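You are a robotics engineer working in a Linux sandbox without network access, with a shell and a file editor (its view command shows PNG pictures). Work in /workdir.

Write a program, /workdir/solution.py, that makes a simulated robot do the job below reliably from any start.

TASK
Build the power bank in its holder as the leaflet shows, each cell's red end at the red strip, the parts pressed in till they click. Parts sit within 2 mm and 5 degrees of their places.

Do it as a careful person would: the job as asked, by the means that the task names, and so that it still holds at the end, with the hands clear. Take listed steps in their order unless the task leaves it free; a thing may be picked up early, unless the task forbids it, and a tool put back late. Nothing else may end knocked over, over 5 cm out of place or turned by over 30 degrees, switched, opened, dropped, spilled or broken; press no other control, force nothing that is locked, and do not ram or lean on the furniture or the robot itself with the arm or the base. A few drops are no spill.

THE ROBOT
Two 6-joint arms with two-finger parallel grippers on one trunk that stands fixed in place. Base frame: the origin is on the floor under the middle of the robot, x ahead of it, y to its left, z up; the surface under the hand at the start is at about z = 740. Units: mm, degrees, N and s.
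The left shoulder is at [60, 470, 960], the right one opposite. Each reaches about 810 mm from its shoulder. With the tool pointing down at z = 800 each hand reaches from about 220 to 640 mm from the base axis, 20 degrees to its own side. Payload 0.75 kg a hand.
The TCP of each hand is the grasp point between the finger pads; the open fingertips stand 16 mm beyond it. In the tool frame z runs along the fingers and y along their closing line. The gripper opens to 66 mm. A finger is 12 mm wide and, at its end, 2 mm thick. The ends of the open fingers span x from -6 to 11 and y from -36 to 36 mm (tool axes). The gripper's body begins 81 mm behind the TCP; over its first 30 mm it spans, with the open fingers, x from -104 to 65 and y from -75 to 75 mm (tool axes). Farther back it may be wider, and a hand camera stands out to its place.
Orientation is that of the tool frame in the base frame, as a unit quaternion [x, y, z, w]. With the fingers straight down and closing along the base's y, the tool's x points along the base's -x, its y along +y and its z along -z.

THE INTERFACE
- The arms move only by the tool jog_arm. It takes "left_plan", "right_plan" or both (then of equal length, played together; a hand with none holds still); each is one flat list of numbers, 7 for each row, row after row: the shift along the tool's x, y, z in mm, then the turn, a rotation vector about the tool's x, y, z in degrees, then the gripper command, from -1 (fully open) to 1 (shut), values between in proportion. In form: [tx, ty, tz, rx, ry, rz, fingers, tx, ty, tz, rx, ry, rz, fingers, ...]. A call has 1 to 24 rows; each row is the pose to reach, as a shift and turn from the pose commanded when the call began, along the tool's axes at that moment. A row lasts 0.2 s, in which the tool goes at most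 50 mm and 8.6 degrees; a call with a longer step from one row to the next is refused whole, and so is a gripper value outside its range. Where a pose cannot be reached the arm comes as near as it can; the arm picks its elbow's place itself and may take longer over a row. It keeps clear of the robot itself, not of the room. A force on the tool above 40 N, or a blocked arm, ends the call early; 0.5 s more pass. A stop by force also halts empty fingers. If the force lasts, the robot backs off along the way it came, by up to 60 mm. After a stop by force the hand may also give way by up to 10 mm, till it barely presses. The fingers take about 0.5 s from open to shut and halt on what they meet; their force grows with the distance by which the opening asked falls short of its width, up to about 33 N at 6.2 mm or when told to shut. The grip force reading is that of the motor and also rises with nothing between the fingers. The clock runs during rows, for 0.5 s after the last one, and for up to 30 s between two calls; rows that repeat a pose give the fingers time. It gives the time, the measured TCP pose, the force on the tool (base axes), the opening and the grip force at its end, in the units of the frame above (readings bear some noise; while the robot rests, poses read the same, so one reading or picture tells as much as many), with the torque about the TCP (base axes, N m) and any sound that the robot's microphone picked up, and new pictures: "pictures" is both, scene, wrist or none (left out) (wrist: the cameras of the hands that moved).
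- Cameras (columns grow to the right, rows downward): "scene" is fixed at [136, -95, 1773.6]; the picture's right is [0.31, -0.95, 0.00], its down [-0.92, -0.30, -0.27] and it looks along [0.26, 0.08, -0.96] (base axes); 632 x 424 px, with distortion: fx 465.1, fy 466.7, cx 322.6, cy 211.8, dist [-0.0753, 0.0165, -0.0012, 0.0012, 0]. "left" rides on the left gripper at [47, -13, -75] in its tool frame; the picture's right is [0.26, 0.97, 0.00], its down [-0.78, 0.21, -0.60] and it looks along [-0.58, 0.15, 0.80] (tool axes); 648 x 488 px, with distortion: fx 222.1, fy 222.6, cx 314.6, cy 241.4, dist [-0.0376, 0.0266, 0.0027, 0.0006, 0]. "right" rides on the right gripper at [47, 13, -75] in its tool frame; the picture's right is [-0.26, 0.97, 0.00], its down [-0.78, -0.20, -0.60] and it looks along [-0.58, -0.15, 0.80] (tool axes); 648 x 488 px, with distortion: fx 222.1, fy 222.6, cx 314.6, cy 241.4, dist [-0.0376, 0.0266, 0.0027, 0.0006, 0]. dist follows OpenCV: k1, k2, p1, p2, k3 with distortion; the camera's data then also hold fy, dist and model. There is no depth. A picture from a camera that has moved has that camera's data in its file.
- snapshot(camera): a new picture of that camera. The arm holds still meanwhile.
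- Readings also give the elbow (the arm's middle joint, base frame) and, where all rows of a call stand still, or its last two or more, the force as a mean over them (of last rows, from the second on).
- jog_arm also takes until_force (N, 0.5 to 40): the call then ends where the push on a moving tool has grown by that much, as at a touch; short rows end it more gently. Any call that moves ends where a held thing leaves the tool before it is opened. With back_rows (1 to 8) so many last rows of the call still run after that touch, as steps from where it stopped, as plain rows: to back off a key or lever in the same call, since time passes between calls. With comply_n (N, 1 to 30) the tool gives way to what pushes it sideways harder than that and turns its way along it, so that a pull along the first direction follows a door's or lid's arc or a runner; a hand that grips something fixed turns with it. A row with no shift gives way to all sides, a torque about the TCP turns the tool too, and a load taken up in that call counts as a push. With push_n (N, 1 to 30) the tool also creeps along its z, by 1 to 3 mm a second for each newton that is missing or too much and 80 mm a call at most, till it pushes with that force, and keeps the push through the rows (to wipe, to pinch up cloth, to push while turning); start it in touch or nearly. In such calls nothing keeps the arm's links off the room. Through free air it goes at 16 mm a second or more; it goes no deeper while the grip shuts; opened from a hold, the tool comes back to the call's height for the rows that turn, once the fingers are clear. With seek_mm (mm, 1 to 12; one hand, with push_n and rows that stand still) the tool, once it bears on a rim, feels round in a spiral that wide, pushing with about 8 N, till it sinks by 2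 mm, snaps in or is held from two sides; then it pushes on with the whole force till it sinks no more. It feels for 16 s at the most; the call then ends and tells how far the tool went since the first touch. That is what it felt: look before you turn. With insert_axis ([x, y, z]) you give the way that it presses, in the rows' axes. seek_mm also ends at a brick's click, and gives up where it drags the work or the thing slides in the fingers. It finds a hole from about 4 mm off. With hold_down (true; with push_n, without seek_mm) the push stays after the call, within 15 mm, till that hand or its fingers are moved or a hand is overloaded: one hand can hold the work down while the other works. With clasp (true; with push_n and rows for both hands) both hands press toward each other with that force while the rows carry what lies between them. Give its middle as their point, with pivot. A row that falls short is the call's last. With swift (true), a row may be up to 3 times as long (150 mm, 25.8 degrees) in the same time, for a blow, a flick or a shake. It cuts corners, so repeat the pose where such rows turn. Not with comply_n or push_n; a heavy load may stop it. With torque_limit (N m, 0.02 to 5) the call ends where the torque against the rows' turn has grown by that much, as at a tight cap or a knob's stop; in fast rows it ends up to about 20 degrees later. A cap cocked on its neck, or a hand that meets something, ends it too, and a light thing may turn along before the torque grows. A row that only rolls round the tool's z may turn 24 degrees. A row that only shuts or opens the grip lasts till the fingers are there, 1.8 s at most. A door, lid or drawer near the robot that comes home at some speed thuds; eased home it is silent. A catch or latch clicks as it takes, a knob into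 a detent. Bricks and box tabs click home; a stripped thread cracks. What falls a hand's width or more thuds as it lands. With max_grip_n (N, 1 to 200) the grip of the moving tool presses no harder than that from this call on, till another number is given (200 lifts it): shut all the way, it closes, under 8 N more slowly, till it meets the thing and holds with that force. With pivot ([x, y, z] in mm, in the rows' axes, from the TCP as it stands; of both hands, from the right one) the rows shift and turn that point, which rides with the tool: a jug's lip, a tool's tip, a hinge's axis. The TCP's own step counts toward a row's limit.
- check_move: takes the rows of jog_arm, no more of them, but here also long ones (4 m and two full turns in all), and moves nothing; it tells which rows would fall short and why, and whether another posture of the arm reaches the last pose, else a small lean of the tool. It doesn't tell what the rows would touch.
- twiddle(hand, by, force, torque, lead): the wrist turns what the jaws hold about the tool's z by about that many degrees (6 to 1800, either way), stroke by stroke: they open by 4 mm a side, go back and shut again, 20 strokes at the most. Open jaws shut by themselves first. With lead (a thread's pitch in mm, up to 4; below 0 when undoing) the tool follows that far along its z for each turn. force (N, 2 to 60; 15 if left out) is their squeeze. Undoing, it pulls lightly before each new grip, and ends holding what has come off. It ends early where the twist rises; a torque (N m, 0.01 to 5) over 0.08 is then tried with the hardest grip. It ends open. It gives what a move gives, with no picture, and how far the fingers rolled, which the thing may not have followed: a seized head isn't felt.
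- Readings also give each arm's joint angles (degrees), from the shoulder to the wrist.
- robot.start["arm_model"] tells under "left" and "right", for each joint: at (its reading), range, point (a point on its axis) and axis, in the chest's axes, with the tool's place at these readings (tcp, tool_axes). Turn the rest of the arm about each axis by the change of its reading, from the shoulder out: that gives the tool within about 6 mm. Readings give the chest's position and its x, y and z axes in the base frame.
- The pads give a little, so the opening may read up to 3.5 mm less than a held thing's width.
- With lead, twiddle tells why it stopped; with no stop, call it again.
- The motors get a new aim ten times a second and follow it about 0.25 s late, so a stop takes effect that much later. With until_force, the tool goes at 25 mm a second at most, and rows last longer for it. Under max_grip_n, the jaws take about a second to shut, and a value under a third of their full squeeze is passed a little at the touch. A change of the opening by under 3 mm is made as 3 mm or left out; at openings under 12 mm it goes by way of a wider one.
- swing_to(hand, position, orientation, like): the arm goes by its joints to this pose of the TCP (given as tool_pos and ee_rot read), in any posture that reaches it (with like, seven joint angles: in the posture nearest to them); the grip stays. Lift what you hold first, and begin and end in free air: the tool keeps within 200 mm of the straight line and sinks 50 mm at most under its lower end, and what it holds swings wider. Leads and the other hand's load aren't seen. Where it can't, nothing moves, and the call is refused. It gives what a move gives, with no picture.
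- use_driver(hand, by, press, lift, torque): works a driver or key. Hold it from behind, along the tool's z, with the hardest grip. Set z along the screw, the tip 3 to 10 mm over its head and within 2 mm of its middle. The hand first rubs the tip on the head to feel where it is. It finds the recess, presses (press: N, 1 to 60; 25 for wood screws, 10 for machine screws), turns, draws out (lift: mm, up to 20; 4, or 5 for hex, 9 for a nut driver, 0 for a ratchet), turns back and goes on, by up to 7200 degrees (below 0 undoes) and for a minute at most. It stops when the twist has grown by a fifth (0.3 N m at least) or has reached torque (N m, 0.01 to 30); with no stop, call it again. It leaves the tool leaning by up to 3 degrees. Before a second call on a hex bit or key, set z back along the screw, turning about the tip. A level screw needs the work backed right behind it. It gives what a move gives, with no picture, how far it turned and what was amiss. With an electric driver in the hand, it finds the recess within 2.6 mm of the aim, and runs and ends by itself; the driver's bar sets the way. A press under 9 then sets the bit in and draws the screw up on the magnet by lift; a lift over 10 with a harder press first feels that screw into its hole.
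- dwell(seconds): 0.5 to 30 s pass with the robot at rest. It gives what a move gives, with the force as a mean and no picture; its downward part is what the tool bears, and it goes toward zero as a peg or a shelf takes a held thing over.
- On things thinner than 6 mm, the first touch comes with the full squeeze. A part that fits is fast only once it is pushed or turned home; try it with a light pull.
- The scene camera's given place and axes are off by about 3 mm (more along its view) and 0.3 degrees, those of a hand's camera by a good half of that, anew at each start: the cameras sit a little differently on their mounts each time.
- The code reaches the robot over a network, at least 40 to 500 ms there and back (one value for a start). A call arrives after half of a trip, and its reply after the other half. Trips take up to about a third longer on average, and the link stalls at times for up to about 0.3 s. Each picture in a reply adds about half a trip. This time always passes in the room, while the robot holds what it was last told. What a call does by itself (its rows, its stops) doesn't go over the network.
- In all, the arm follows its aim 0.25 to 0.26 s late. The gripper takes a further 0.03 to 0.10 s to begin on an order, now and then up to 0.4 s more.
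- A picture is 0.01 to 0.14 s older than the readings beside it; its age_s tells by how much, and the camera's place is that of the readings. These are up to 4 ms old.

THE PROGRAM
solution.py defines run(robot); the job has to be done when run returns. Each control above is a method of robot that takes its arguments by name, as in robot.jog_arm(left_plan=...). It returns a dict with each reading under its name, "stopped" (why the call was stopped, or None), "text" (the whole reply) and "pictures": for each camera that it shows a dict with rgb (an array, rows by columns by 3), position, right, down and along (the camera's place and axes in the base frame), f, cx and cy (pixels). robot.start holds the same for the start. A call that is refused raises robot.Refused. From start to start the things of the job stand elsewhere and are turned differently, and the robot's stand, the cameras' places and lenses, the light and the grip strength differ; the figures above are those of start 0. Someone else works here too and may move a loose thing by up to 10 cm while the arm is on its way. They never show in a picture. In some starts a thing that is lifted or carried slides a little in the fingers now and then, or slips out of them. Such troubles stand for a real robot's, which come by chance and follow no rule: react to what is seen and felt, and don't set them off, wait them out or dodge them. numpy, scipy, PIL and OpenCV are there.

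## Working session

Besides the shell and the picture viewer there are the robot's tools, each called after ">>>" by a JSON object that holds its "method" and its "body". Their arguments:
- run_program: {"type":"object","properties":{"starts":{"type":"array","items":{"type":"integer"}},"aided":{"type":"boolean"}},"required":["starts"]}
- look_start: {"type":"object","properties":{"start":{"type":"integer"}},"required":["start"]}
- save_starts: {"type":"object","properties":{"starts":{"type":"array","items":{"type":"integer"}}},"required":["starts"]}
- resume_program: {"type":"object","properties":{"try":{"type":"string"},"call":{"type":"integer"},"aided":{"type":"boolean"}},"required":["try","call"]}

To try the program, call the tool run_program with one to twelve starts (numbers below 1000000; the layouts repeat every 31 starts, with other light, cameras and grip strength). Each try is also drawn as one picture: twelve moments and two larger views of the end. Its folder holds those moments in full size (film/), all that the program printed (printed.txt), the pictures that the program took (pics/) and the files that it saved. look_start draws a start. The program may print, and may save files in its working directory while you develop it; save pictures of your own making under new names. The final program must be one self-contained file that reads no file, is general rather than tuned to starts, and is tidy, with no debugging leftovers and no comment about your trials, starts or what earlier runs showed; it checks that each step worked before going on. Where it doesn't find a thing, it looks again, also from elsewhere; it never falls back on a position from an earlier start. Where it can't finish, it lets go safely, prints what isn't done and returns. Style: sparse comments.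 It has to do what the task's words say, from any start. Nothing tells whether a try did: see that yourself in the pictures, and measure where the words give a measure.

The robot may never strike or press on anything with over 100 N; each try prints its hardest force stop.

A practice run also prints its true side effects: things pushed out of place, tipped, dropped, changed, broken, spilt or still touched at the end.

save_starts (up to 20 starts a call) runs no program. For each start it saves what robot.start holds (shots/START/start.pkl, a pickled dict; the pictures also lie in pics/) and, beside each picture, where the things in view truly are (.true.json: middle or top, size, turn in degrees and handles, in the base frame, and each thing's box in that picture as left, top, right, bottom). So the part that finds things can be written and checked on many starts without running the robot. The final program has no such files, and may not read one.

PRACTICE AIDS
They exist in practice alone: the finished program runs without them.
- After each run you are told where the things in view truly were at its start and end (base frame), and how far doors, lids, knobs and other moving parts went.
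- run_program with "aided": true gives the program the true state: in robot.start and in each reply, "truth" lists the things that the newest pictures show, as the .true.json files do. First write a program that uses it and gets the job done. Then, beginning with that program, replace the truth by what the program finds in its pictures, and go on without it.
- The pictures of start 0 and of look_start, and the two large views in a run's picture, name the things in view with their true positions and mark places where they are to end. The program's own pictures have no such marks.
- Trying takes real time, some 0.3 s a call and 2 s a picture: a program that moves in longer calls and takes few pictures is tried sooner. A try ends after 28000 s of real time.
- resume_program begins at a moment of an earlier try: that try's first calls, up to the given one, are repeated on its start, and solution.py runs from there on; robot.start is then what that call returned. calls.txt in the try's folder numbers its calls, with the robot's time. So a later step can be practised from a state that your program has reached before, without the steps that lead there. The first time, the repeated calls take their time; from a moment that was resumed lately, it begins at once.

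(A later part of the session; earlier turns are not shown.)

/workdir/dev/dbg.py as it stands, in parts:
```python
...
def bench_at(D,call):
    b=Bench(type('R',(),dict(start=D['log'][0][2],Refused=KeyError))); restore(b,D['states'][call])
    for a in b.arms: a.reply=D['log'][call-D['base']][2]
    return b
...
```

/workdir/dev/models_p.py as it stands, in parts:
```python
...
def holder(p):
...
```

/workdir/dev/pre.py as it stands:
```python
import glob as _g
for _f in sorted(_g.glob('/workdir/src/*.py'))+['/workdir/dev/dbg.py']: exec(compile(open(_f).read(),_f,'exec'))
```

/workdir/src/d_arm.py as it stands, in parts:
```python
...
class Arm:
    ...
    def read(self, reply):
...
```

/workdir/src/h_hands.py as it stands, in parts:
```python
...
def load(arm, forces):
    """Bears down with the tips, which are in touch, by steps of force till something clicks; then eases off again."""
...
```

```bash
cd /workdir; cat src/e_parts.py src/hh_awkward.py src/i_lid.py
```

```text
# ---------------------------------------------------------------- the parts: their places and the ways to hold them

def grasps(close, width, tips, tilts, rise=5, cost=0.0, along=-Z):
    """Tool poses in a part's frame that pinch along an axis, tilted about it, with their widths and costs."""
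    found = []
    for tip, tilt, flip in itertools.product(np.reshape(tips, (-1, 3)), tilts, SIDES):
        z = turn(close * tilt) @ along
        R = np.c_[np.cross(close * flip, z), close * flip, z]
        found.append((pose(tip + Z * rise * abs(np.sin(np.radians(tilt))) - R @ TIP, R), width, cost + abs(tip[0]) / 60))
    return found


def small_grasps(close, width, height):
    tilts = [0, 12, 24, 36, 42, 48, 54, 66, 78, 90, 102, 114, 126, 138, 156, 180]
    return [g for sign in SIDES for tilt in tilts[sign < 0:]
            for g in grasps(close, width, Z * height + turn(close * sign * tilt) @ Z * 1.2 * (tilt > 20), [sign * tilt], 0)]


def end_grasps(length, tilts, cost=1):
    """Grips from end to end, good only for fetching a part that lies."""
    return [g for tilt in tilts for g in grasps(Z, length, Z * length / 2 - turn(Z * tilt) @ X, [tilt], 0, cost, X)]


TILTS = np.arange(-48, 49, 8)
UPRIGHT, ON_FACE, ON_SIDE, UPSIDE_DOWN = (pose(rotation=turn(v)) for v in (0 * X, 90 * X, 90 * Y, 180 * X))
STRIP_GRIPS = -56, -44, -30, -15, 0, 15, 30, 44, 56
HALF_TURN = [UPRIGHT, flat(0, 0, 0, 180)]


class Kind:
    """A sort of thing: how it looks and may lie, the turns that leave it the same, and the ways to hold it."""

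    def __init__(self, name, colour, lies=(UPRIGHT,), symmetries=(UPRIGHT,), grips=(), rests=(), drop=1, entry=1.7, count=1, turn=180):
        self.name, self.shape, self.entry, self.count, self.turn = name, SHAPES[name], entry, count, turn
        self.step = np.clip(np.sort(self.shape.high - self.shape.low)[1] / 4, 3, 14)
        self.marks, self.sketch = Marks(self.shape, colour, 140, 1.5 + self.step / 3), Marks(self.shape, colour, 30, 1.5 + self.step)
        self.lies, self.symmetries, self.rests, self.drop = np.array(lies), np.array(symmetries), rests, drop
        self.grips, self.widths, self.costs = (np.array([g[k] for g in grips]) for k in range(3))
        self.axis, self.thin = {'cell': X, 'button': Z}.get(name), bool(self.shape.high[1] < 2)
        self.nose, self.small, self.room = 8 * (name == 'cell'), bool(self.shape.radius < 20), 6.5 if name == 'charger' else 9

    def likes(self, T, other):
        """The pose that looks the same as T and is turned least from another."""
        options = T @ self.symmetries
        if self.axis is not None:
            options = [S @ pose(rotation=turn(self.axis * twist_about(inv(S) @ other, self.axis))) for S in options]
        return min(options, key=lambda S: gap(S, other)[1])


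def twist_about(T, axis):
    q = Rotation.from_matrix(T[:3, :3]).as_quat()
    return wrap(2 * np.degrees(np.arctan2(q[:3] @ axis, q[3])))


def plate(name, colour, thickness, places):
    return Kind(name, colour, (UPRIGHT, ON_FACE), HALF_TURN, grasps(Y, thickness, [(x, 0, 10.5) for x in places], TILTS), drop=3, entry=9, turn=90)


KINDS = {kind.name: kind for kind in (
    Kind('holder', AMBER, turn=30), Kind('short tray', PALE, turn=60), Kind('long tray', PALE, turn=45), Kind('lid', STEEL),
    Kind('cell', MINT, symmetries=[pose(rotation=turn(X * a)) for a in (0, -10, 10, -20, 20, -30, 30)],
         grips=grasps(Y, 18, [(x, 0, -3) for x in (-24, -12, 0, 12, 24)], TILTS, 4), rests=[UPRIGHT], drop=10, entry=16, count=6),
    Kind('charger', GREEN, grips=grasps(X, 34.1, (0, -7.5, 4.4), TILTS), rests=[UPRIGHT]),
    plate('red strip', RED, 2, STRIP_GRIPS), plate('white strip', WHITE, 2, STRIP_GRIPS),
    plate('guard', BLUE, 3, (-23, -12, 0, 12, 23)),
    Kind('torch', YELLOW, (UPRIGHT, ON_SIDE, ON_FACE, UPSIDE_DOWN), HALF_TURN,
         small_grasps(X, 10, 7) + small_grasps(Y, 12, 7) + end_grasps(14, range(0, 180, 12), 8), (UPRIGHT, ON_SIDE, ON_FACE)),
    Kind('button', ORANGE, (UPRIGHT, ON_FACE),
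         [flat(0, 0, 0, yaw) @ end for yaw in range(0, 360, 15) for end in (UPRIGHT, shifted(UPSIDE_DOWN, 17 * Z))],
         small_grasps(X, 9, 8.5) + end_grasps(17, [0]), (UPRIGHT, ON_FACE, UPSIDE_DOWN)),
    Kind('gauge', WHITE, (UPRIGHT, ON_FACE, ON_SIDE, UPSIDE_DOWN), HALF_TURN,
         small_grasps(X, 26, 8) + small_grasps(Y, 11, 8) + end_grasps(16, range(6, 180, 12)), (UPRIGHT, ON_FACE)))}
LEVELS = {SHAPES['long tray']: [6], SHAPES['short tray']: [6, 15], SHAPES['lid']: [13], SHAPES['shell']: [FLOOR, 26]}
RACKS = {'charger': ('short tray', flat(45, -47.5, 15, -4)), 'guard': ('short tray', flat(73.5, 35.7, 6, 90)),
         'red strip': ('long tray', flat(118, 0, 6, 90)), 'white strip': ('long tray', flat(72, 0, 6, 90))}
TRAYS = SHAPES['long tray'], SHAPES['short tray']
BOARD = flat(0, POCKET, FLOOR + 0.5, 0)
STEPS = [('charger', BOARD)] + [(name, BOARD @ flat(*SOCKETS[name][:2], 2.5, 0)) for name in ('torch', 'gauge', 'button')] + \
        [('guard', flat(0, SLOT, FLOOR, 0)), ('red strip', flat(34.1, 20.7, FLOOR, 90)), ('white strip', flat(-34.1, 20.7, FLOOR, 90))] + \
        [('cell', flat(0, y, FLOOR + 9, 0)) for y in BAYS[::-1]] + [('lid', flat(0, 0, 25.9, 0))]


class Part(Body):
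    def __init__(self, name, T):
        super().__init__(SHAPES[name], T)
        self.name, self.kind, self.symmetries = name, KINDS[name], KINDS[name].symmetries
        self.seated, self.score, self.failures = False, 0, 0

    @property
    def foot(self):
        return apply(self.T, self.shape.points)[:, 2].min()


def resting(shape, T, level):
    """The pose raised or lowered till the shape stands on a level."""
    return shifted(T, Z * (level - apply(T, shape.points)[:, 2].min()))


def levelled(part):
    """The pose of a small part set square on the face that it nearly lies on."""
    axis = max(part.T[:3, :3].T if part.kind.axis is None else [part.T[:3, :3] @ part.kind.axis], key=lambda v: abs(v[2]))
    square = Z * np.sign(axis[2]) if abs(axis[2]) > 0.55 else axis * (1, 1, 0)
    return turned(part.T, unit(np.cross(axis, square)) * angle_between(axis, square), part.middle)


# ---------------------------------------------------------------- finding things in pictures

def borne(points, supports, level):
    """Which of the points have something right under them at a level, and room above."""
    def distances(z):
        p = np.c_[points, np.full(len(points), z)]
        return np.min([np.full(len(p), z - TABLE)] + [b.shape.distances(apply(inv(b.T), p)) for b in supports], 0)
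    return (distances(level) < 3) & (distances(level + 3) > -2)


def levels_of(supports):
    return {TABLE} | {round(b.T[2, 3] + h) for b in supports for h in LEVELS.get(b.shape, [])}


def lowered(part, view, level):
    """The part's pose moved along the line of sight till it stands on a level."""
    ray = part.middle - view.T[:3, 3]
    return shifted(part.T, ray / ray[2] * (level - part.foot))


def candidates(kind, lies, views, supports, region, limit):
    """Rough poses at which a thing's colours agree with the views, the best first."""
    shape, marks, step, poses = kind.shape, kind.marks, kind.step, []
    yaws = np.linspace(-180, 180, int(np.clip(6 * shape.radius / step, 12, 60)), endpoint=False)
    turns = np.array([flat(0, 0, 0, yaw) for yaw in yaws if abs(yaw) <= kind.turn])
    pixels = [np.argwhere(v.likeness(marks.colours[0])[::2, ::2] > 0.5)[:, ::-1] * 2 for v in views]
    levels = levels_of([] if shape in TRAYS else supports)
    for lie, level, stand in itertools.product(lies, levels, (0, 20) if kind.name == 'lid' else (0,)):
        T = resting(shape, lie, level + stand)
        middle = apply(T, shape.middle)
        seeds = np.vstack([np.zeros((0, 3))] + [v.on_level(p, middle[2]) for v, p in zip(views, pixels) if len(p)])
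        seeds = np.rint(seeds[region(seeds), :2] / step).astype(int)
        votes = np.zeros((512, 512), np.float32)
        np.add.at(votes, tuple(seeds.T + 200), 1)
        votes = cv2.blur(votes, (9, 9) if kind.name == 'holder' else (3, 3))
        seeds = np.argwhere(votes > 0.15)
        seeds = (seeds[np.argsort(-votes[tuple(seeds.T)])] - 200) * step
        seeds = seeds[borne(seeds, supports, level)][:1500]
        found = np.tile(turns @ shifted(T, -middle * (1, 1, 0)), (len(seeds), 1, 1, 1))
        found[..., :2, 3] += seeds[:, None]
        poses.append(found.reshape(-1, 4, 4))
    poses, rng = np.concatenate(poses), np.random.default_rng(0)
    for body, u in itertools.product(supports, (-0.7, 0, 0.7)):
        spine = apply(inv(body.T), apply(poses, shape.middle + X * u * shape.high[0]))
        near = np.flatnonzero(((spine > body.shape.low - 5) & (spine < body.shape.high + 5)).all(1))
        poses = np.delete(poses, near[body.shape.distances(spine[near]) < min(shape.high - shape.middle) - 5], 0)
    for pattern in (kind.sketch, marks):
        poses = poses[np.argsort(-pattern.agreement(poses, views)[0])[:1500]]
    poses = distinct(kind, poses, 3 * limit + 6)
    for size in (0.7, 0.5, 0.35, 0.2) if len(poses) else ():
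        steps = rng.normal(size=(50, 4)) * size * (step, step, 2.5, yaws[1] - yaws[0]) * (np.arange(50) > 0)[:, None]
        slides = rng.normal(size=50) * size * shape.high[0] / 7 * (np.arange(50) % 2)
        tried = np.array([[shifted(turned(T, Z * s[3], apply(T, shape.middle)), s[:3] + T[:3, 0] * (1, 1, 0) * slide)
                           for s, slide in zip(steps, slides)] for T in poses])
        score = marks.agreement(tried.reshape(-1, 4, 4), views)[0].reshape(len(poses), -1)
        poses = tried[np.arange(len(poses)), score.argmax(1)][np.argsort(-score.max(1))]
    return distinct(kind, poses, limit)


def distinct(kind, poses, limit):
    """The first of the poses that differ from one another."""
    kept = []
    while len(poses) and len(kept) < limit:
        kept.append(poses[0])
        near = norm(apply(poses, kind.shape.middle) - apply(poses[0], kind.shape.middle)) < max(6, kind.shape.radius / 3)
        same = (poses[0] @ kind.symmetries)[:, None, :3, :3]
        alike = (poses[:, :3, :3] * same).sum((2, 3)).max(0) > 1 + 2 * np.cos(np.radians(30))
        poses = poses[~(near & alike)]
    return np.array(kept)


def refine(part, views, others, size=3.0, reaches=(10, 5, 3), gripping=False):
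    """Fits a lying thing in several views, as the last of them sees it, and gives it a score."""
    lean = size / 2 if gripping else 2 * size if part.shape.radius < 70 else min(size / 4, 0.8)
    if part.kind.small:  # its lean cannot be told well enough from pictures
        part.T, lean = levelled(part), 0
    shifts, axes = (size, size, min(size, 4)), np.diag([lean, lean, min(3 * size, 60 * size / part.shape.radius)])
    if gripping and part.kind.thin:  # edge-on, little but its heading and its place across can be told
        shifts, axes = part.T[:3, :3].T * [[size / 8], [size], [size / 8]], part.T[None, :3, 2] * size / 2
    if part.kind.axis is not None:
        along = part.T[:3, :3] @ part.kind.axis
        axes = (axes - np.outer(axes @ along, along)).round(6)
    for body in others:
        body.fitted = False
    part.fitted = True
    seeing = [v for v in views if part.kind.marks.agreement(part.T[None], [v])[1][0] > 0.15]
    starts = [v.T for v in seeing]
    Fit([(v, [part] + others) for v in seeing],
        [freedom([part], part.middle, shifts, axes)] + [freedom([v], v.T[:3, 3], 0.002 * norm(v.T[:3, 3] - part.middle), 0.1) for v in seeing], reaches, 250)
    weights = (0.3, 0.8) if part.name == 'white strip' else (1, 0.5)  # in shade it has the colour of its tray
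    part.score = np.dot(weights, (part.kind.marks.agreement(part.T[None], views)[0][0], share(part)))
    if seeing:
        part.T = starts[-1] @ inv(seeing[-1].T) @ part.T
    for view, T in zip(seeing, starts):
        view.T = T
    if part.shape in TRAYS:
        part.T = flat(*part.T[:2, 3], TABLE, heading(part.T[:3, 0]))
    if part.kind.thin and part.T[2, 2] > 0.95:  # a slight lean is hard to see, and the fingers take it out
        part.T = turned(part.T, -part.T[:3, 0] * np.degrees(np.arcsin(part.T[2, 1])), apply(part.T, 13 * Z))


def top_shown(part, view):
    """From -1 to 1, how surely a view shows a block's lens or display where the block's pose has it."""
    top = part.shape.solids[-1]
    points = apply(part.T, top.points.max(0) * [(x, y, 1) for x in (-0.55, 0.55) for y in (-0.3, -0.1, 0.1, 0.3)])
    pixels, facing = view.project(points), unit(view.T[:3, 3] - points.mean(0)) @ part.T[:3, 2]
    x, y = pixels[view.inside(pixels)].round().astype(int).T
    free = view.depths[y // 4, x // 4] > apply(inv(view.T), points)[:, 2].min() - 5
    shown = (2 * view.likeness(top.colour)[y, x] - 1) @ free / len(points) * np.clip(4 * facing - 1, 0, 1)
    return min(shown, max(5 * share(part) - 2, 0))


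def search(name, views, others, region, wanted=1, lies=None, hints=()):
    """The likeliest places of a kind of thing, fitted and scored, the best first."""
    kind = KINDS[name]
    for view in views if region or hints else ():
        view.cover(others)
    rough = candidates(kind, kind.lies if lies is None else lies, views, others, region, wanted + 2) if region else []
    found = [Part(name, T) for T in [*hints, *rough]]
    for k, part in enumerate(found):
        if kind.shape in TRAYS:
            refine(part, views, others, 15, (36, 12))
        refine(part, views, others)
        part.score += 0.2 * (k < len(hints))
    return sorted((p for p in found if p.score > 0.5 + 0.2 * kind.small and share(p) > (0.55 if name == 'white strip' else 0.25)), key=lambda p: -p.score)


# ---------------------------------------------------------------- parts that lie where no proper grip gets at them

def set_down(bench, arm):
    """Puts the held part on a free spot of the table, as it is held."""
    around, grid = bench.obstacles(), np.mgrid[-180:60:20, -280:281:20, 0:1].reshape(3, -1).T + bench.holder.T[:3, 3]
    ways = [shifted(turned(arm.tool, Z * yaw, arm.tip), -arm.tip) for yaw in (0, -30, 30, -60, 60, -90, 90)]
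    spots = np.vstack([shifted(T, grid + Z * (0.5 - lowest(bench.loaded(arm, T)))) for T in ways])
    strains = bench.strain(arm, spots)
    for room, limit in ((25, 1), (14, 3), (7, 8), (2, 30)):
        for T in (spots[k] for k in np.argsort(strains) if strains[k] < limit):
            if clearance(bench.loaded(arm, T)[::-1], around, room) >= room:
                bench.travel(arm, hover(arm, T, 25))
                glide(arm, T, step=3, free=False)
                let_go(arm, 10)
                return rise(arm, 40)
    raise Setback('no spot is free')


def stances(bench, arm, tip):
    """The tool's poses with its tips at a point and its jaws about level, and their costs."""
    R = turn(Z * heading(tip - arm.shoulder)) @ STANCES[np.abs(STANCES[..., 2, 1]) < 0.3]
    T = pose(tip - R @ TIP, R)
    cost = bench.strain(arm, T) + (T[:, 2, 1] / 0.2) ** 2
    ok = (cost < 40) & ((T[:, 2, :3] @ PALM.points.T).min(1) + T[:, 2, 3] > TABLE + 6)
    return T[ok], cost[ok]


def fetch(bench, part):
    """Pinches a part in whatever way works and puts it down where there is room; false if there is no way."""
    around, points, options = bench.obstacles(part), apply(part.T, part.shape.points), []
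    for arm, up in itertools.product(bench.arms, (0, 1.5)):
        for T, cost in zip(*stances(bench, arm, part.middle + Z * up)):
            width, (x, y, z) = np.ptp(points @ T[:3, 1]), np.abs(T[:3, 1] @ part.T[:3, :3])
            if max(x, y, z, np.hypot(x, y) * (part.kind.axis is not None)) > 0.93:  # pinched askew, it would shoot away
                options.append((cost + width / 2 + up, Step('pick', arm, inv(part.T) @ T, width, part.T)))
    for room, (_, step) in itertools.product((3, 0.2), sorted(options, key=lambda option: option[0])):
        if clearance(hand(part.T @ step.grip, step.width + part.kind.room)[::-1], around, room) >= room:
            bench.tried.append((step.arm, part.T @ step.grip))
            bench.park(bench.other(step.arm))
            grasp(bench, part, step)
            step.arm.width = max(step.arm.opening + 1, 6)
            check_grip(step.arm)
            lift(bench, step.arm)
            set_down(bench, step.arm)
            return True
    return False


def shoves(part):
    """Where the tips may be set to slide a part, which way, and how hard they bear down: behind a cell, on top of a block."""
    if part.name != 'cell':
        return [(part.middle + Z * (part.middle[2] - part.foot + 2), turn(Z * yaw) @ X, 5) for yaw in range(0, 360, 30)]
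    frame = flat(*part.middle, heading(part.T[:3, 0]))
    ways = [((-40, y, -2), X) for y in (0, -3, 3, -6, 6)] + [((x, -17, -2), Y) for x in (0, -27, 27)]
    return [(apply(frame, np.multiply(point, (side, side, 1))), frame[:3, :3] @ way * side, 0) for point, way in ways for side in SIDES]


def shove(bench, part):
    """Slides a part with shut fingers to where there is more room; false if there is no way."""
    around, options = [b for b in bench.obstacles(part) if norm(b.middle - part.middle) < b.shape.radius + 220], []
    skin = np.vstack([apply(b.T, b.shape.skin[::5]) for b in hand(np.eye(4), 0)])
    spine = part.middle + np.outer(np.linspace(-0.75, 0.75, 5), part.T[:3, 0] * part.shape.high[0])

    def room(shift):
        return clearance([Body(part.shape, shifted(part.T, shift))], around, 1)

    def trouble(shift):
        free = np.min([b.distances(spine + shift + 18 * Z, 30) for b in around], 0)
        return max(min(norm((part.middle + shift - arm.shoulder)[:2]) for arm in bench.arms) - 640, 0) / 4 - (free.max() + free.mean()) / 2
    for (tip, way, force), arm in itertools.product(shoves(part), bench.arms):
        T, cost = stances(bench, arm, tip)
        for shift in np.outer(range(0, 100, 15), way):
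            points = skin @ T[:, :3, :3].swapaxes(1, 2) + T[:, None, :3, 3] + shift
            tight = 4 - np.min([b.distances(points, 4).min(1) for b in around], 0)
            cost = np.maximum(cost, strain(arm.joints_for(shifted(T, shift))) + tight ** 3)
            T, cost = T[cost < 30], cost[cost < 30]
            if not len(T) or room(shift + Z) < min(room(Z), 0) - 1 or not bench.on_mat(part.middle + shift) and shift[0] < 0:
                break
            if trouble(shift) < trouble(0 * Z) - 1:
                own = trouble(shift) + norm(shift) / 30 + norm(np.cross(tip - part.middle, way)) / 4
                options += [(own + cost[k] / 3, arm, T[k], shift, force) for k in np.argsort(cost)[:8]]
    for _, arm, T, shift, force in sorted(options, key=lambda option: option[0]):
        if all(clearance(hand(shifted(T, s), 0), around, 2) > 1.5 for s in [*np.linspace(shift, 0, 7), 20 * Z, shift + 20 * Z]):
            bench.tried.append((arm, T))
            bench.park(bench.other(arm))
            T = reach(bench, part, Step('shove', arm, inv(part.T) @ T, 0, part.T), 0)
            for arm.push, end in ((-force * Z, T), (unit(shift) * force / 2 - force * Z, shifted(T, shift))):
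                glide(arm, end, step=3, free=False)
            arm.push, part.T = np.zeros(3), shifted(part.T, shift)
            rise(arm, 40)
            return True
    return False


# ---------------------------------------------------------------- the lid, which is too wide for one hand

CLASP = 6.0
STAND = Shape([box(-32, 32, -77, 77, -20, 11, PALE, True)], 20)


def clasp_for(bench, arm, lid, places):
    """The tool's pose in the lid's frame with the pad of the outer finger on the arm's own end of the lid."""
    options, around = [], bench.obstacles(lid)
    for tilt, lean, flip in itertools.product(range(16, 48, 4), range(-24, 25, 4), SIDES):
        z = turn(-Y * lean) @ turn(-X * tilt * arm.sign) @ -Z
        x = unit(np.cross(z, Y)) * flip
        R = np.c_[x, np.cross(z, x), z]
        T = pose((0, 92 * arm.sign, 6) - R @ (TIP + Y * OPEN / 2 * np.sign(R[1, 1]) * arm.sign), R)
        options.append((strain(arm.joints_for(places @ T)).max() + (lean / 10) ** 2 + ((tilt - 15) / 15) ** 2 + (x[0] < 0), T))
    for cost, T in sorted(options, key=lambda option: option[0]):
        hands = [hand(P @ T, OPEN) for P in places]
        if np.isfinite(cost) and all(clearance(h[2:], around) > 5 and clearance(h[:2], around) > 1 for h in hands):
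            return T
    raise GiveUp('the lid cannot be reached')


def carry(holds, poses, step=8, pictures='wrist', free=True):
    """Takes both hands through poses of the lid."""
    paths = {arm: [arm.tool] + [T @ hold for T in poses] for arm, hold in holds.items()}
    counts = [int(max(max(np.divide(gap(*tools[k:k + 2]), (step, 3))) for tools in paths.values())) + 2 for k in range(len(poses))]
    move({arm: arm.joints_for(np.array([blend(A, B, u) for A, B, n in zip(tools, tools[1:], counts) for u in np.arange(1, n + 1) / n]))
          for arm, tools in paths.items()}, pictures, free, 2)


def find_lid(bench, lid, holds, marks=()):
    """Fits the lid between the hands, corrects their poses by the marks, and gives their poses in its frame."""
    views, bodies = [bench.view(arm) for arm in bench.arms], bench.scene([lid, *marks])
    cameras = [view.T for view in views]
    T = blend(*(arm.tool @ inv(hold) for arm, hold in holds.items()), 0.5)
    span, own = bench.arms[0].tip - bench.arms[1].tip, np.subtract(*(apply(T @ hold, TIP) for hold in holds.values()))
    lid.T = turned(T, np.degrees(np.cross(unit(own), unit(span))), apply(T, lid.shape.middle))
    for size in (1.5, 4):
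        freedoms = [freedom([view], arm.tip, 0.9, 0.3) for view, arm in zip(views, bench.arms)]
        freedoms += [freedom([lid], lid.middle, size, lid.T[:3, :3].T * [[size / 2], [1.5 * size], [size / 2]])]
        freedoms += [freedom(views + [lid], lid.middle, 2, 0.6)] * bool(marks)
        Fit([(view, bodies) for view in views], freedoms, (int(10 * size), 8, 3))
        if share(lid) > 0.55:
            for arm, view, camera in zip(bench.arms, views, cameras):
                arm.local = view.T @ inv(camera) @ arm.local
            return {arm: inv(lid.T) @ arm.tool for arm in bench.arms}
    raise Setback('the lid is not between the hands')


def bear(bench, lid, force):
    """Changes the force with which the hands press on the lid's ends."""
    aims = {}
    for arm in bench.arms:
        push = -lid.T[:3, 1] * arm.sign * force
        aims[arm] = arm.aim + np.outer(np.r_[np.linspace(0, 1, 8)[1:], 1], arm.give(arm.q, push - arm.push))
        arm.push = push
    send(aims, 'wrist')


def lay_lid(bench, lid, place):
    """Carries the lid between both hands and sets it on the shell."""
    places = np.array([lid.T, flat(*lid.T[:2, 3], place[2, 3] + 28, heading(lid.T[:3, 0])), shifted(place, Z * 28), place])
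    holds, marks = {arm: clasp_for(bench, arm, lid, places) for arm in bench.arms}, bench.landmarks()

    def backed(distance):
        return {arm: shifted(hold, Y * arm.sign * distance) for arm, hold in holds.items()}
    for arm in sorted(bench.arms, key=lambda arm: -arm.q[1]):
        arm.grip = OPEN
        bench.travel(arm, shifted(lid.T @ backed(10)[arm], Z * 30), 'wrist')
        if not take_bearing(bench, arm, [lid], 4):
            raise Setback('the lid is not where it was')
    carry(backed(6), [lid.T])
    if not all([take_bearing(bench, arm, [lid]) for arm in bench.arms]):
        raise Setback('the lid is not where it was')
    for distance in (3, 2.5, 0):
        carry(backed(distance), [lid.T], 2, 'none', distance > 0)
    bear(bench, lid, CLASP)
    holds = find_lid(bench, lid, holds)
    if abs(lid.T[2, 3] - TABLE - 20) < 4 and gap(lid.T, place)[0] > 50:
        bench.stands.append(Body(STAND, lid.T))
    carry(holds, [shifted(lid.T, Z * 18), places[1]], 5)
    holds = find_lid(bench, lid, holds)
    carry(holds, [places[2]], 10)
    for height in (16, 8, 6, 6, 6, 6):
        holds = find_lid(bench, lid, holds, marks)
        off = overhang(lid, place)
        if np.abs(off[:, :2]).max() < 1.3 and off[:, 2].max() < 10:
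            break
        carry(holds, [shifted(place, Z * height)], 3)
    carry(holds, [place], 2, free=False)
    holds = find_lid(bench, lid, holds, marks)
    bear(bench, lid, 0)
    carry(backed(10), [lid.T, shifted(lid.T, Z * 28)], 4, 'none', False)


def inspect_lid(bench, lid):
    view = bench.look(lid.middle, 150, X - Z)
    camera, bench.shell.T = view.T, bench.holder.T
    Fit([(view, bench.scene([lid, bench.shell, bench.holder]))],
        [freedom([view], lid.middle, 3, 1), freedom([lid], lid.middle, (2.5, 2.5, 1), (0.5, 1, 1.5)),
         freedom([bench.shell], bench.shell.middle, (0.5, 0.5, 0), (0, 0, 0.25))], (20, 8, 4, 3))
    if share(lid) < 0.5:
        raise Setback('the lid is not on the shell')


def wipe(bench, lid, side, end):
    """Tips a corner of the lid that hangs over down beside the shell's lip, and draws it in against that."""
    corner, inner = apply(lid.T, [(side * 29, end * 82, 13), (0, end * 53, 13)])
    arm, T = pressing(bench, [corner, inner])
    T = touch(bench, arm, T, [lid])
    for arm.push, shift in ((-4 * Z, 0), (2 * unit(inner - corner) - 4 * Z, 0.8)):
        glide(arm, shifted(T, (inner - corner) * shift), step=3, free=False)
    arm.push = np.zeros(3)
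    rise(arm, 20)


def close(bench, lid, place):
    """Gets the lid onto the shell, squares it up and presses it home."""
    if np.abs(overhang(lid, bench.shell.T @ place)).max() > 9:
        lay_lid(bench, lid, bench.shell.T @ place)
    wiped = 0
    for attempt in range(9):
        inspect_lid(bench, lid)
        off = overhang(lid, bench.shell.T @ place)
        if np.abs(off).max() > 9:
            break
        if np.abs(off[:, :2]).max() > 0.9 and wiped < 2 or attempt and not wiped:
            end = int(off[:, 1].mean() > 0) if abs(off[:, 1].mean()) > 0.7 else np.abs(off[:, 0]).argmax()
            wipe(bench, lid, np.sign(off[end, 0]), SIDES[end])
            wiped += 1
        elif press(bench, *pressing(bench, [apply(lid.T, Z * 13)]), [lid]):
            lid.seated = True
            return
        else:
            wiped = 0
    raise Setback('the lid does not click')
```

```bash
cd /workdir; ls runs | tail -8; tail -30 runs/071_start25/trace.txt; cat runs/071_start25/printed.txt | tail -20; cat /tmp/v.py | head -40; cat /tmp/l.py; cat /tmp/tc.py
```

```text
070_start16
070_start4
071_start17
071_start18
071_start20
071_start22
071_start23
071_start25
784 EXAMINE cell True [504.  450.  748.3] z[-0.08  0.04  1.  ] h151 true [512 447 753] t151 y-123 737-769
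784 PLAN cell pick:l/20@0 seat:l/4@0
786  refit [ 2.7 -0.  -1.4] [-0. -1.  0.] sc 1.18 sh 0.68 [506.7 450.  746.9] z[0.08 0.34 0.94] h151 true [512 447 753] t151 y-123 737-769
787  refit [-0.4 -0.8  0.6] [-0. -0. -0.] sc 1.21 sh 0.69 [506.4 449.2 747.5] z[0.07 0.34 0.94] h151 true [512 447 753] t151 y-123 737-769
794  hold d [ 0.4 -0.1 -0.8] [ 0.   0.8 -0.8] sh 0.79 op 17.0 true [512 447 786] t151 y-123 770-801
794  picked
794 PLAN cell seat:l/3@-0
796  hold d [ 0.   0.1 -0.1] [0.1 0.1 0. ] sh 0.59 op 17.0 true [536 189 807] t171 y90 794-820
796  bearing True [0.5 0.2 1.4] sh 0.84 rel [ 1.  -1.5 38.9] [-0.1  4.5  0.2] sh 0.62 true [536 189 807] t171 y90 794-820
797  bearing True [-0.1 -0.4  0.6] sh 0.87 rel [-4.3  0.8 29.7] [-0.1  8.   0.1] sh 0.68 true [531 192 797] t168 y89 782-812
801  bearing True [ 0.   0.1 -0.3] sh 0.83 rel [-2.9 -0.7 25.1] [-0.1  7.8 -0.1] sh 0.62 true [533 190 793] t169 y89 778-807
806  bearing True [ 0.3  0.3 -0.2] sh 0.82 rel [-0.2 -0.2  5.6] [-0.   1.9 -0.6] sh 0.75 true [535 190 774] t171 y89 763-785
806  touch [-0.2 -0.2  5.6] ends [-0.2  0.1  6.7] [-0.2 -0.5  4.6] true [535 190 774] t171 y89 763-785
810  bearing True [ 0.3 -0.   0.3] sh 0.84 
816  load True 1 [ 0.1  0.5 -1.7] [3.5, -2.0, 13.9] 
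818 DONE cell
819  look [-0.08  0.03 -1.  ] 151
819 EXAMINE lid True [350.7  81.5 766.2] z[-0.   -0.01  1.  ] h10 true [356  80 767] t0 y-80 760-773
819  clasp left [ 0.   -0.28 -0.96] [ 1. -0.  0.] [0.1 0.1 0.4 0.6]
819  clasp right [ 0.16  0.64 -0.75] [ 0.98 -0.    0.21] [1.3 1.8 1.4 1.8]
820  bearing True [-0.3 -1.7  1.8] sh 0.68 
821  bearing True [0.1 0.3 0.4] sh 0.75 
822  bearing True [ 0.8 -0.1  0.8] sh 0.70 
822  bearing True [0.4 0.2 0.3] sh 0.80 
826  lid [-180.4  -35.1   -6.3] [0.2 0.3 9.5] sh 0.72 0.00 [-0.8 60.1 15.5] [ -5.2 -65.9  26.3] true [356  80 767] t0 y-80 760-773
827  lid [-183.3  -34.1   24.1] [ 1.7 -0.9  7.1] sh 0.74 0.00 [ 0.2 60.1 15.1] [ -6.1 -65.8  25.6] true [353  81 796] t1 y-83 788-805
828 SETBACK in lay_lid right hand out of reach, approached as far as the arm can
834  look [ 0.03  0.05 -1.  ] 154
834 EXAMINE lid True [410.7 158.8 759.6] z[0.01 0.04 1.  ] h177 true [413 121 762] t10 y-98 740-785
834  clasp left [ 0.   -0.28 -0.96] [ 1. -0.  0.] [0.  0.  0.4 0.6]
191 SET DOWN
191 FETCH True
311 SETBACK in seat the button does not go in
370 SETBACK in check_grip the guard is not in the fingers as it should be
557 SETBACK in seat the white strip does not go in
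566 SET DOWN
828 SETBACK in lay_lid right hand out of reach, approached as far as the arm can
Stopped, since the lid cannot be reached. Not put in: lid.
steps ch117 to172 ga238 bu345 gu414 re453 wh603 ce635 ce665 ce694 ce726 ce773 ce818 | calls 837 cpu 118
exec(open('/workdir/dev/pre.py').read())
# usage: v.py run call,call,... [half scale cols]   (nearest earlier picture of each call)
D=load(sys.argv[1]); base=D['base']; ims=[]; lab=[]
half=int(sys.argv[3]) if len(sys.argv)>3 else 70; sc=float(sys.argv[4]) if len(sys.argv)>4 else 3
for c in map(int,sys.argv[2].split(',')):
    while not D['log'][c-base][2].get('pictures'): c-=1
    n,k,r=D['log'][c-base]
    for side,p in r.get('pictures',{}).items():
        v=View(p,MOUNTS.get(side)); ims.append(crop(v,TIP+Z*3,half,sc) if half else cv2.resize(p['rgb'][::-1,::-1],None,fx=sc,fy=sc)); lab.append(c)
mont(ims,min(len(ims),int(sys.argv[5]) if len(sys.argv)>5 else 3),'/tmp/v.png',labels=lab)
exec(open('/workdir/dev/pre.py').read())
# l.py run side a-b ...
D=load(sys.argv[1]); s=sys.argv[2]
for rng in sys.argv[3:]:
    a,b=map(int,rng.split('-'))
    for c in range(a,b+1):
        n,k,r=D['log'][c-D['base']]
        if s+'_tool_pos' not in r: continue
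        A=bench_at(D,c).arms[s=='right']
        print(c,n[:4],len(k.get(s+'_plan',[]))//7,A.tip.round(1),turn_of(A.tool@inv(pose(rotation=DOWN))).round(1),'F',r[s+'_wrist_force'],'op',r[s+'_opening'],r[s+'_grip_force'],r.get('heard') or '',(r['stopped'] or '')[:40])
    print()
exec(open('/workdir/dev/pre.py').read())
# tc.py run a-b [name] : true places of cells per call with pictures
D=load(sys.argv[1]); a,b=map(int,sys.argv[2].split('-')); nm=sys.argv[3] if len(sys.argv)>3 else 'cell'; last=None
for c in range(a,b+1):
    n,k,r=D['log'][c-D['base']]
    if r.get('heard'): print(c,'heard',r['heard'])
    if r.get('pictures') and 'truth' in r:
        s=' '.join(str(tuple(int(v) for v in t['centre'])).replace(' ','') for t in sorted(r['truth'],key=lambda t:t['centre'][1]) if NAMES.get(t['name'])==nm)
        if s!=last: print(c,s)
        last=s
```

```bash
cd /workdir; cat dev/trace.py; cat dev/rec.py; cat mk; cat dev/build.py; ls dev
```

```text
NAMES={'red contact strip':'red strip','white contact strip':'white strip','protection board':'guard','round cell':'cell','charger board':'charger','charge gauge':'gauge','power button':'button','torch module':'torch','upper shell':'lid'}
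def last_truth():
    for n,k,r in LOG[::-1]:
        if r.get('pictures') and 'truth' in r: return r['truth']
    return []
def tr(part):
    t=[x for x in last_truth() if NAMES.get(x['name'])==part.name]
    if not t: return ''
    x=min(t,key=lambda x:norm(part.middle-x['centre'])); return 'true %s t%d y%d %d-%d'%(np.array(x['centre']).astype(int),x['tilt'],x['yaw'],*x['foot_top_z'])
def ps(p): return '%s z%s h%.0f'%(p.middle.round(1),p.T[:3,2].round(2),heading(p.T[:3,0]))
VERB=[1]
def say(level,*a):
    if not OUT: OUT.append(open('trace.txt','w',buffering=1))
    print(calls(),*a,file=OUT[0])
    if level<=LOUD[0]: print(calls(),*a)
OUT=[]; LOUD=[0]; MARKS=[]
def crash():
    import traceback; t=traceback.format_exc(); say(9,t); print('CRASH',calls(),' / '.join(l.strip()[:150] for l in t.splitlines()[-6:] if '^^' not in l))
def finish():
    dump(); print('steps',' '.join(MARKS),'| calls',calls(),'cpu %.0f'%time.process_time())
def traced(name,after,before=None):
    obj,_,attr=name.rpartition('.'); f=getattr(globals()[obj],attr) if obj else globals()[attr]
    def g(*a,**k):
        c=before(*a,**k) if before else None
        try: r=f(*a,**k)
        except Setback as e:
            if not hasattr(e,'told'): e.told=1; say(0,'SETBACK in',name,str(e)[:110])
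            raise
        after(r,c,*a,**k); return r
    setattr(globals()[obj],attr,g) if obj else globals().__setitem__(attr,g)
def tilt_of(T): return angle_between(T[:3,2],-Z)
traced('Planner.plan',lambda r,c,s:say(1,'PLAN',s.part.name,r and ' '.join('%s:%s/%.0f@%.0f%s'%(x.what,x.arm.side[0],tilt_of(x.T@x.grip),apply(x.grip,TIP)[0],'L%d'%x.lean if x.lean else '') for x in r)))
traced('find_hold',lambda r,c,b,a,*_:say(2,' hold d',(apply(a.hold@inv(c),TIP)-TIP).round(1),turn_of(a.hold@inv(c)).round(1),'sh %.2f op %.1f'%(share(a.held),a.opening),tr(a.held)),lambda b,a,*_:a.hold)
def _tb(r,c,b,a,m,*_):
    s=''
    if a.held:
        T=a.tool@a.hold; P=min((b.shell.T@p for n,p in STEPS if n==a.held.name),key=lambda P:norm(P[:3,3]-T[:3,3])); P=a.held.kind.likes(P,T)
        s='rel %s %s sh %.2f %s'%((T[:3,3]-P[:3,3]).round(1),turn_of(T@inv(P)).round(1),share(a.held),tr(a.held))
    say(2,' bearing',r,(a.tip-c).round(1),'sh %.2f'%(sum(x.support for x in m)/(1+sum(x.seen for x in m))),s)
traced('take_bearing',_tb,lambda b,a,*_:a.tip)
traced('load',lambda r,c,a,f,*_:f and say(1+(len(f)==1),' load',a.clicked,len(LOG)-c[1]-1,(a.tip-c[0]).round(1),LOG[-2][2][a.side+'_wrist_force'],a.reply['stopped'] or ''),lambda a,*_:(a.tip,len(LOG)))
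traced('offset_in_touch',lambda r,c,b,a,*_:say(1,' touch',r[0].round(1),'ends',r[1].round(1),r[2].round(1),tr(a.held)))
traced('Bench.examine',lambda r,c,b,p:say(1,'EXAMINE',p.name,r,ps(p),tr(p)))
traced('pick',lambda r,c,b,p,*a:say(2,' picked'))
traced('check_grip',lambda *a:0)
for _n in ('seat','rest','hand_over','recover','locate','close','lay_lid','touch','prepare'): traced(_n,lambda *a:0)
traced('put_in',lambda r,c,b,n,p:(MARKS.append('%s%d'%(n[:2],calls())),say(1,'DONE',n)))
traced('fetch',lambda r,*a:say(0,'FETCH',r))
traced('shove',lambda r,c,b,p:say(0,'SHOVE',r,(p.middle-c).round()),lambda b,p:p.middle)
traced('set_down',lambda *a:say(0,'SET DOWN'))
traced('Bench.take_stock',lambda r,c,b,v:say(1,'STOCK',' | '.join('%s %.2f %s'%(p.name[:5],p.score,p.middle.round().astype(int)) for p in b.parts if not p.seated)))
traced('inspect_lid',lambda r,c,b,lid:say(1,' overhang',*overhang(lid,b.shell.T@STEPS[-1][1]).round(1),'%.2f'%share(lid),tr(lid)))
traced('wipe',lambda r,c,b,l,s,e:say(1,' wiped',s,e))
traced('confirm',lambda r,c,b,p,m:say(1,' confirmed %.2f'%share(p),tr(p)))
_rec=recover
def recover(b):
    FAILS.append(calls())
    if len(FAILS)==CFG.get('fails',12)+1: raise GiveUp('too many setbacks')
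    return _rec(b)
FAILS=[]
traced('Bench.look',lambda r,c,b,t,*a,**k:say(2,' look',unit(t-r.T[:3,3]).round(2),'%.0f'%norm(t-r.T[:3,3])))
_refine=refine
def refine(part,views,*a,**k):
    import sys
    T=part.T; m=part.middle; _refine(part,views,*a,**k)
    if sys._getframe(1).f_code.co_name=='find_top' and VERB[0]>2: print('   way',part.T[:3,2].round(1),part.T[:3,0].round(1),'%.2f %.2f'%(part.score,share(part)))
    if sys._getframe(1).f_code.co_name=='reach': say(2,' refit',(part.middle-m).round(1),turn_of(part.T@inv(T)).round(0),'sc %.2f sh %.2f'%(part.score,share(part)),ps(part),tr(part))
traced('Bench.__init__',lambda r,c,b,*a:BENCH.append(b))
def _fl(r,c,b,lid,h,m=()):
    P=b.shell.T@STEPS[-1][1]; E=inv(P)@lid.T
    say(1,' lid',E[:3,3].round(1),turn_of(E).round(1),'sh %.2f %.2f'%(share(lid),sum(x.support for x in m)/(1+sum(x.seen for x in m))),*[apply(v,TIP).round(1) for v in r.values()],tr(lid))
traced('find_lid',_fl)
traced('clasp_for',lambda r,c,b,a,l,p:say(1,' clasp',a.side,r[:3,2].round(2),r[:3,0].round(2),strain(a.joints_for(p@r)).round(1)))


import pickle, time, os, copy, glob
np.set_printoptions(precision=2, suppress=True, linewidth=200)
LOG = []; STATES = {}; BENCH = []; BASE = [0]
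def calls(): return BASE[0] + len(LOG) - 1
def light(r):
    r = dict(r, pictures={c: dict(p, rgb=None) for c, p in r.get('pictures', {}).items()}, text='')
    if 'truth' in r: r['truth'] = [{k: t[k] for k in ('name', 'centre', 'yaw', 'tilt', 'foot_top_z')} for t in r['truth']]
    return r
class Rec:
    def __init__(s, r): s.r = r; s.start = r.start; s.Refused = r.Refused; LOG.append(('start', {}, r.start))
    def __getattr__(s, n):
        def f(**k):
            if BENCH: STATES[calls()] = state(BENCH[0])
            x = getattr(s.r, n)(**k)
            if n != 'check_move': LOG.append((n, k, light(x)))
            return x
        return f
def dump(**k):
    if BENCH: STATES[calls()] = state(BENCH[0])
    pickle.dump(STATES, open('states.pkl', 'wb'))
    pickle.dump(dict(k, log=LOG, base=BASE[0]), open('log.pkl', 'wb'))
def state(b):
    return dict(calls=calls(), holder=b.holder.T, shell=b.shell.T, sight=[(s[0].side, *s[1:]) for s in b.sightings], parts=[(p.name, p.T, p.seated) for p in b.parts], sided=[len(p.symmetries) < len(p.kind.symmetries) for p in b.parts],
              arms=[dict({k: copy.deepcopy(v) for k, v in a.__dict__.items() if k not in ('reply', 'robot', 'held')}, held=b.parts.index(a.held) if a.held in b.parts else None) for a in b.arms])
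def restore(b, st):
    b.holder.T = st['holder']; b.shell.T = st.get('shell', st['holder']); b.sightings = [(b.arms[s[0] == 'right'], *s[1:]) for s in st['sight']]
    b.parts = [Part(n, T) for n, T, _ in st['parts']]
    for p, (_, _, s) in zip(b.parts, st['parts']): p.seated = s
    for p, s in zip(b.parts, st.get('sided', [])): p.symmetries = p.symmetries[::1 + s]
    for a, d in zip(b.arms, st['arms']): a.__dict__.update(copy.deepcopy(d)); a.held = None if d['held'] is None else b.parts[d['held']]
def resumed(robot, run, call):
    b = Bench(robot); d = glob.glob('/workdir/runs/%03d_*' % run if isinstance(run, int) else '/workdir/runs/' + run)[0]
    st = pickle.load(open(d + '/states.pkl', 'rb'))[call] if isinstance(call, int) else pickle.load(open(d + '/' + call + '.pkl', 'rb'))
    restore(b, st); BASE[0] = st['calls']; return b
#!/bin/bash
# mk runner "cfg dict"
cd /workdir; echo "CFG=dict($2)" > /tmp/cfg.py; python dev/build.py dev/rec.py dev/trace.py /tmp/cfg.py dev/$1.py; python -c "import solution"
"""python dev/build.py [extra dev files...]: concatenates src/ and the extras into solution.py"""
import glob,sys
open('/workdir/solution.py','w').write(''.join(open(f).read() for f in sorted(glob.glob('/workdir/src/*.py'))+sys.argv[1:]))
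base0.py
build.py
cam0.py
dbg.py
e1.py
e2.py
e3.py
e4.py
e5.py
e6.py
e7.py
ed.py
lay.py
models_p.py
mont.py
offl.py
orth.py
pre.py
r1.py
r2.py
r3.py
r4.py
r5.py
rec.py
trace.py
x.py
```

```bash
cd /workdir; cat dev/pre.py dev/r1.py dev/r5.py; python /tmp/l.py 071_start25 right 824-830; python - <<'EOF'
exec(open('/workdir/dev/pre.py').read())
D=load('071_start25')
n,k,r=D['log'][828]
print({a:b for a,b in r.items() if a not in('pictures','truth')})
B=bench_at(D,827)
print(B.holder.T[:3,3],[a.q.round(1) for a in B.arms],[a.aim.round(1) for a in B.arms])
B=bench_at(D,828)
print(B.holder.T[:3,3],[a.q.round(1) for a in B.arms],[a.aim.round(1) for a in B.arms])
print(np.array(k['right_plan']).reshape(-1,7).round(1))
EOF
```

```text
import glob as _g
for _f in sorted(_g.glob('/workdir/src/*.py'))+['/workdir/dev/dbg.py']: exec(compile(open(_f).read(),_f,'exec'))
_run=run
def run(robot):
    robot=Rec(robot); VERB[0]=CFG.get('v',2); LOUD[0]=CFG.get('loud',0)
    try: _run(robot)
    except Exception: crash()
    finally: finish()
def run(robot):
    robot=Rec(robot); VERB[0]=CFG.get('v',2); LOUD[0]=CFG.get('loud',1)
    try:
        t=robot.start['t']; best=None
        for name,call in CFG['sts']:
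            D=pickle.load(open(glob.glob('/workdir/runs/'+name)[0]+'/log.pkl','rb')); r=D['log'][call-D['base']][2]
            d=norm(np.subtract(r['left_tool_pos'],robot.start['left_tool_pos']))+norm(np.subtract(r['right_tool_pos'],robot.start['right_tool_pos']))+abs(r['t']-t)/10
            if best is None or d<best[0]: best=d,name,call
        b=resumed(robot,*best[1:])
        exec(CFG.get('pre',''))
        for k in CFG['steps']: put_in(b,*STEPS[k])
        if CFG.get('withdraw'): withdraw(b)
    except GiveUp as e: say(0,'GIVEUP',e)
    except Exception: crash()
    finally: finish()
824 jog_ 5 [359.7  12.6 786.6] [  11.7   59.1 -155. ] F [-2.5, -2.4, -0.3] op 66.0 0.0  
825 jog_ 6 [358.7  14.4 785.9] [  12.    58.7 -155.3] F [-6.0, -8.0, 2.9] op 66.0 0.1  
826 jog_ 8 [356.7  15.1 785.8] [  11.    58.3 -154.8] F [-4.8, -17.8, 7.5] op 66.0 0.0  
827 jog_ 13 [349.6  15.1 813.6] [  10.4   57.9 -154.2] F [1.6, -9.8, -7.2] op 66.0 0.1  
828 jog_ 24 [407.6  30.5 814.8] [  11.2   57.1 -156. ] F [-10.4, -19.9, 1.9] op 66.0 0.2  
829 jog_ 0 [407.6  30.5 814.8] [  11.2   57.1 -156. ] F [-8.2, -15.4, 2.2] op 66.0 0.3  
830 swin 0 [407.6  30.5 814.8] [  11.2   57.1 -156. ] F [-9.1, -13.8, 2.0] op 66.0 0.1  

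{'stopped': None, 'text': '', 't': 1971.2, 'left_tool_pos': [423.6, 159.5, 822.8], 'left_ee_rot': [0.983, 0.064, 0.0, 0.17], 'left_wrist_force': [-10.9, 16.2, 2.1], 'left_ft_torque': [0.25, -0.05, 0.06], 'left_opening': 66.0, 'left_grip_force': 0.4, 'left_joint angles': [34.2, 28.8, 0.0, 98.9, 23.1, 42.2, -154.3], 'left_elbow': [223.0, 359.8, 1193.9], 'right_tool_pos': [424.0, 11.0, 840.0], 'right_ee_rot': [0.925, 0.058, 0.045, -0.373], 'right_wrist_force': [-10.4, -19.9, 1.9], 'right_ft_torque': [-0.26, 0.06, -0.09], 'right_opening': 66.0, 'right_grip_force': 0.2, 'right_joint angles': [43.9, 41.1, 0.0, 82.0, 55.8, 34.9, 175.5], 'right_elbow': [234.9, -301.9, 1147.1], 'right hand out of reach, approached as far as the arm can': 'row 10 (row 10: joint 6 at its end (1 is at the shoulder); short by 9.0 mm and 1.0 degrees)', "left joints allow a turn about the tool's z of": [20.0, -330.0], "right joints allow a turn about the tool's z of": [0.0, -350.0], 'chest position': [0.1, -0.0, 960.0], 'chest axes': [[1.0, 0.0, 0.0], [0.0, 1.0, 0.0], [0.0, 0.0, 1.0]]}
[530.01 118.21 740.  ] [array([-43.7,  20.9, 112. , -21.8,  34.2, 142.1]), array([ 47.3,  33.9,  96.8,  67.6,  29.3, 163.5])] [array([-45. ,  18.8, 110.7, -22.9,  33.2, 141.9]), array([ 50.1,  31.6,  95.1,  67.3,  29.7, 164.3])]
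[530.01 118.21 740.  ] [array([-34.2,  28.7,  98.9, -23.1,  42.3, 154.3]), array([ 43.9,  41.1,  82. ,  55.8,  34.9, 175.5])] [array([-34.2,  28.7,  98.9, -23.1,  42.3, 154.3]), array([ 43.9,  41.1,  82. ,  55.8,  34.9, 175.5])]
[[  -6.    11.4    9.    -1.    -1.1    0.7   -1. ]
 [   1.7   11.3   10.3   -1.1   -1.     0.8   -1. ]
 [   9.4   11.    11.7   -1.2   -0.9    1.    -1. ]
 [  17.1   10.8   13.1   -1.2   -0.8    1.2   -1. ]
 [  24.8   10.5   14.5   -1.3   -0.7    1.4   -1. ]
 [  32.4   10.1   15.9   -1.4   -0.6    1.6   -1. ]
 [  40.1    9.8   17.4   -1.5   -0.5    1.7   -1. ]
 [  47.7    9.4   18.8   -1.6   -0.4    1.9   -1. ]
 [  55.3    9.    20.3   -1.6   -0.3    2.1   -1. ]
 [  63.     8.5   21.7   -1.7   -0.2    2.2   -1. ]
 [  63.2    8.5   21.8   -1.7   -0.4   -9.8   -1. ]
 [  63.5    8.5   21.8   -1.6   -0.6  -21.8   -1. ]
 [  63.7    8.5   21.9   -1.6   -0.7  -33.8   -1. ]
 [  64.     8.4   21.9   -1.5   -0.9  -45.8   -1. ]
 [  64.2    8.4   22.    -1.4   -1.1  -57.8   -1. ]
 [  64.5    8.4   22.    -1.3   -1.2  -69.9   -1. ]
 [  64.7    8.4   22.1   -1.2   -1.4  -81.9   -1. ]
 [  65.     8.4   22.1   -1.1   -1.6  -93.9   -1. ]
 [  65.2    8.3   22.2   -1.    -1.7 -105.9   -1. ]
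 [  65.5    8.3   22.3   -0.8   -1.9 -117.9   -1. ]
 [  65.8    8.3   22.3   -0.7   -2.1 -129.9   -1. ]
 [  66.     8.3   22.4   -0.5   -2.2 -141.9   -1. ]
 [  66.3    8.3   22.4   -0.2   -2.4 -153.9   -1. ]
 [  66.5    8.3   22.4    0.    -2.5 -166.    -1. ]]
```

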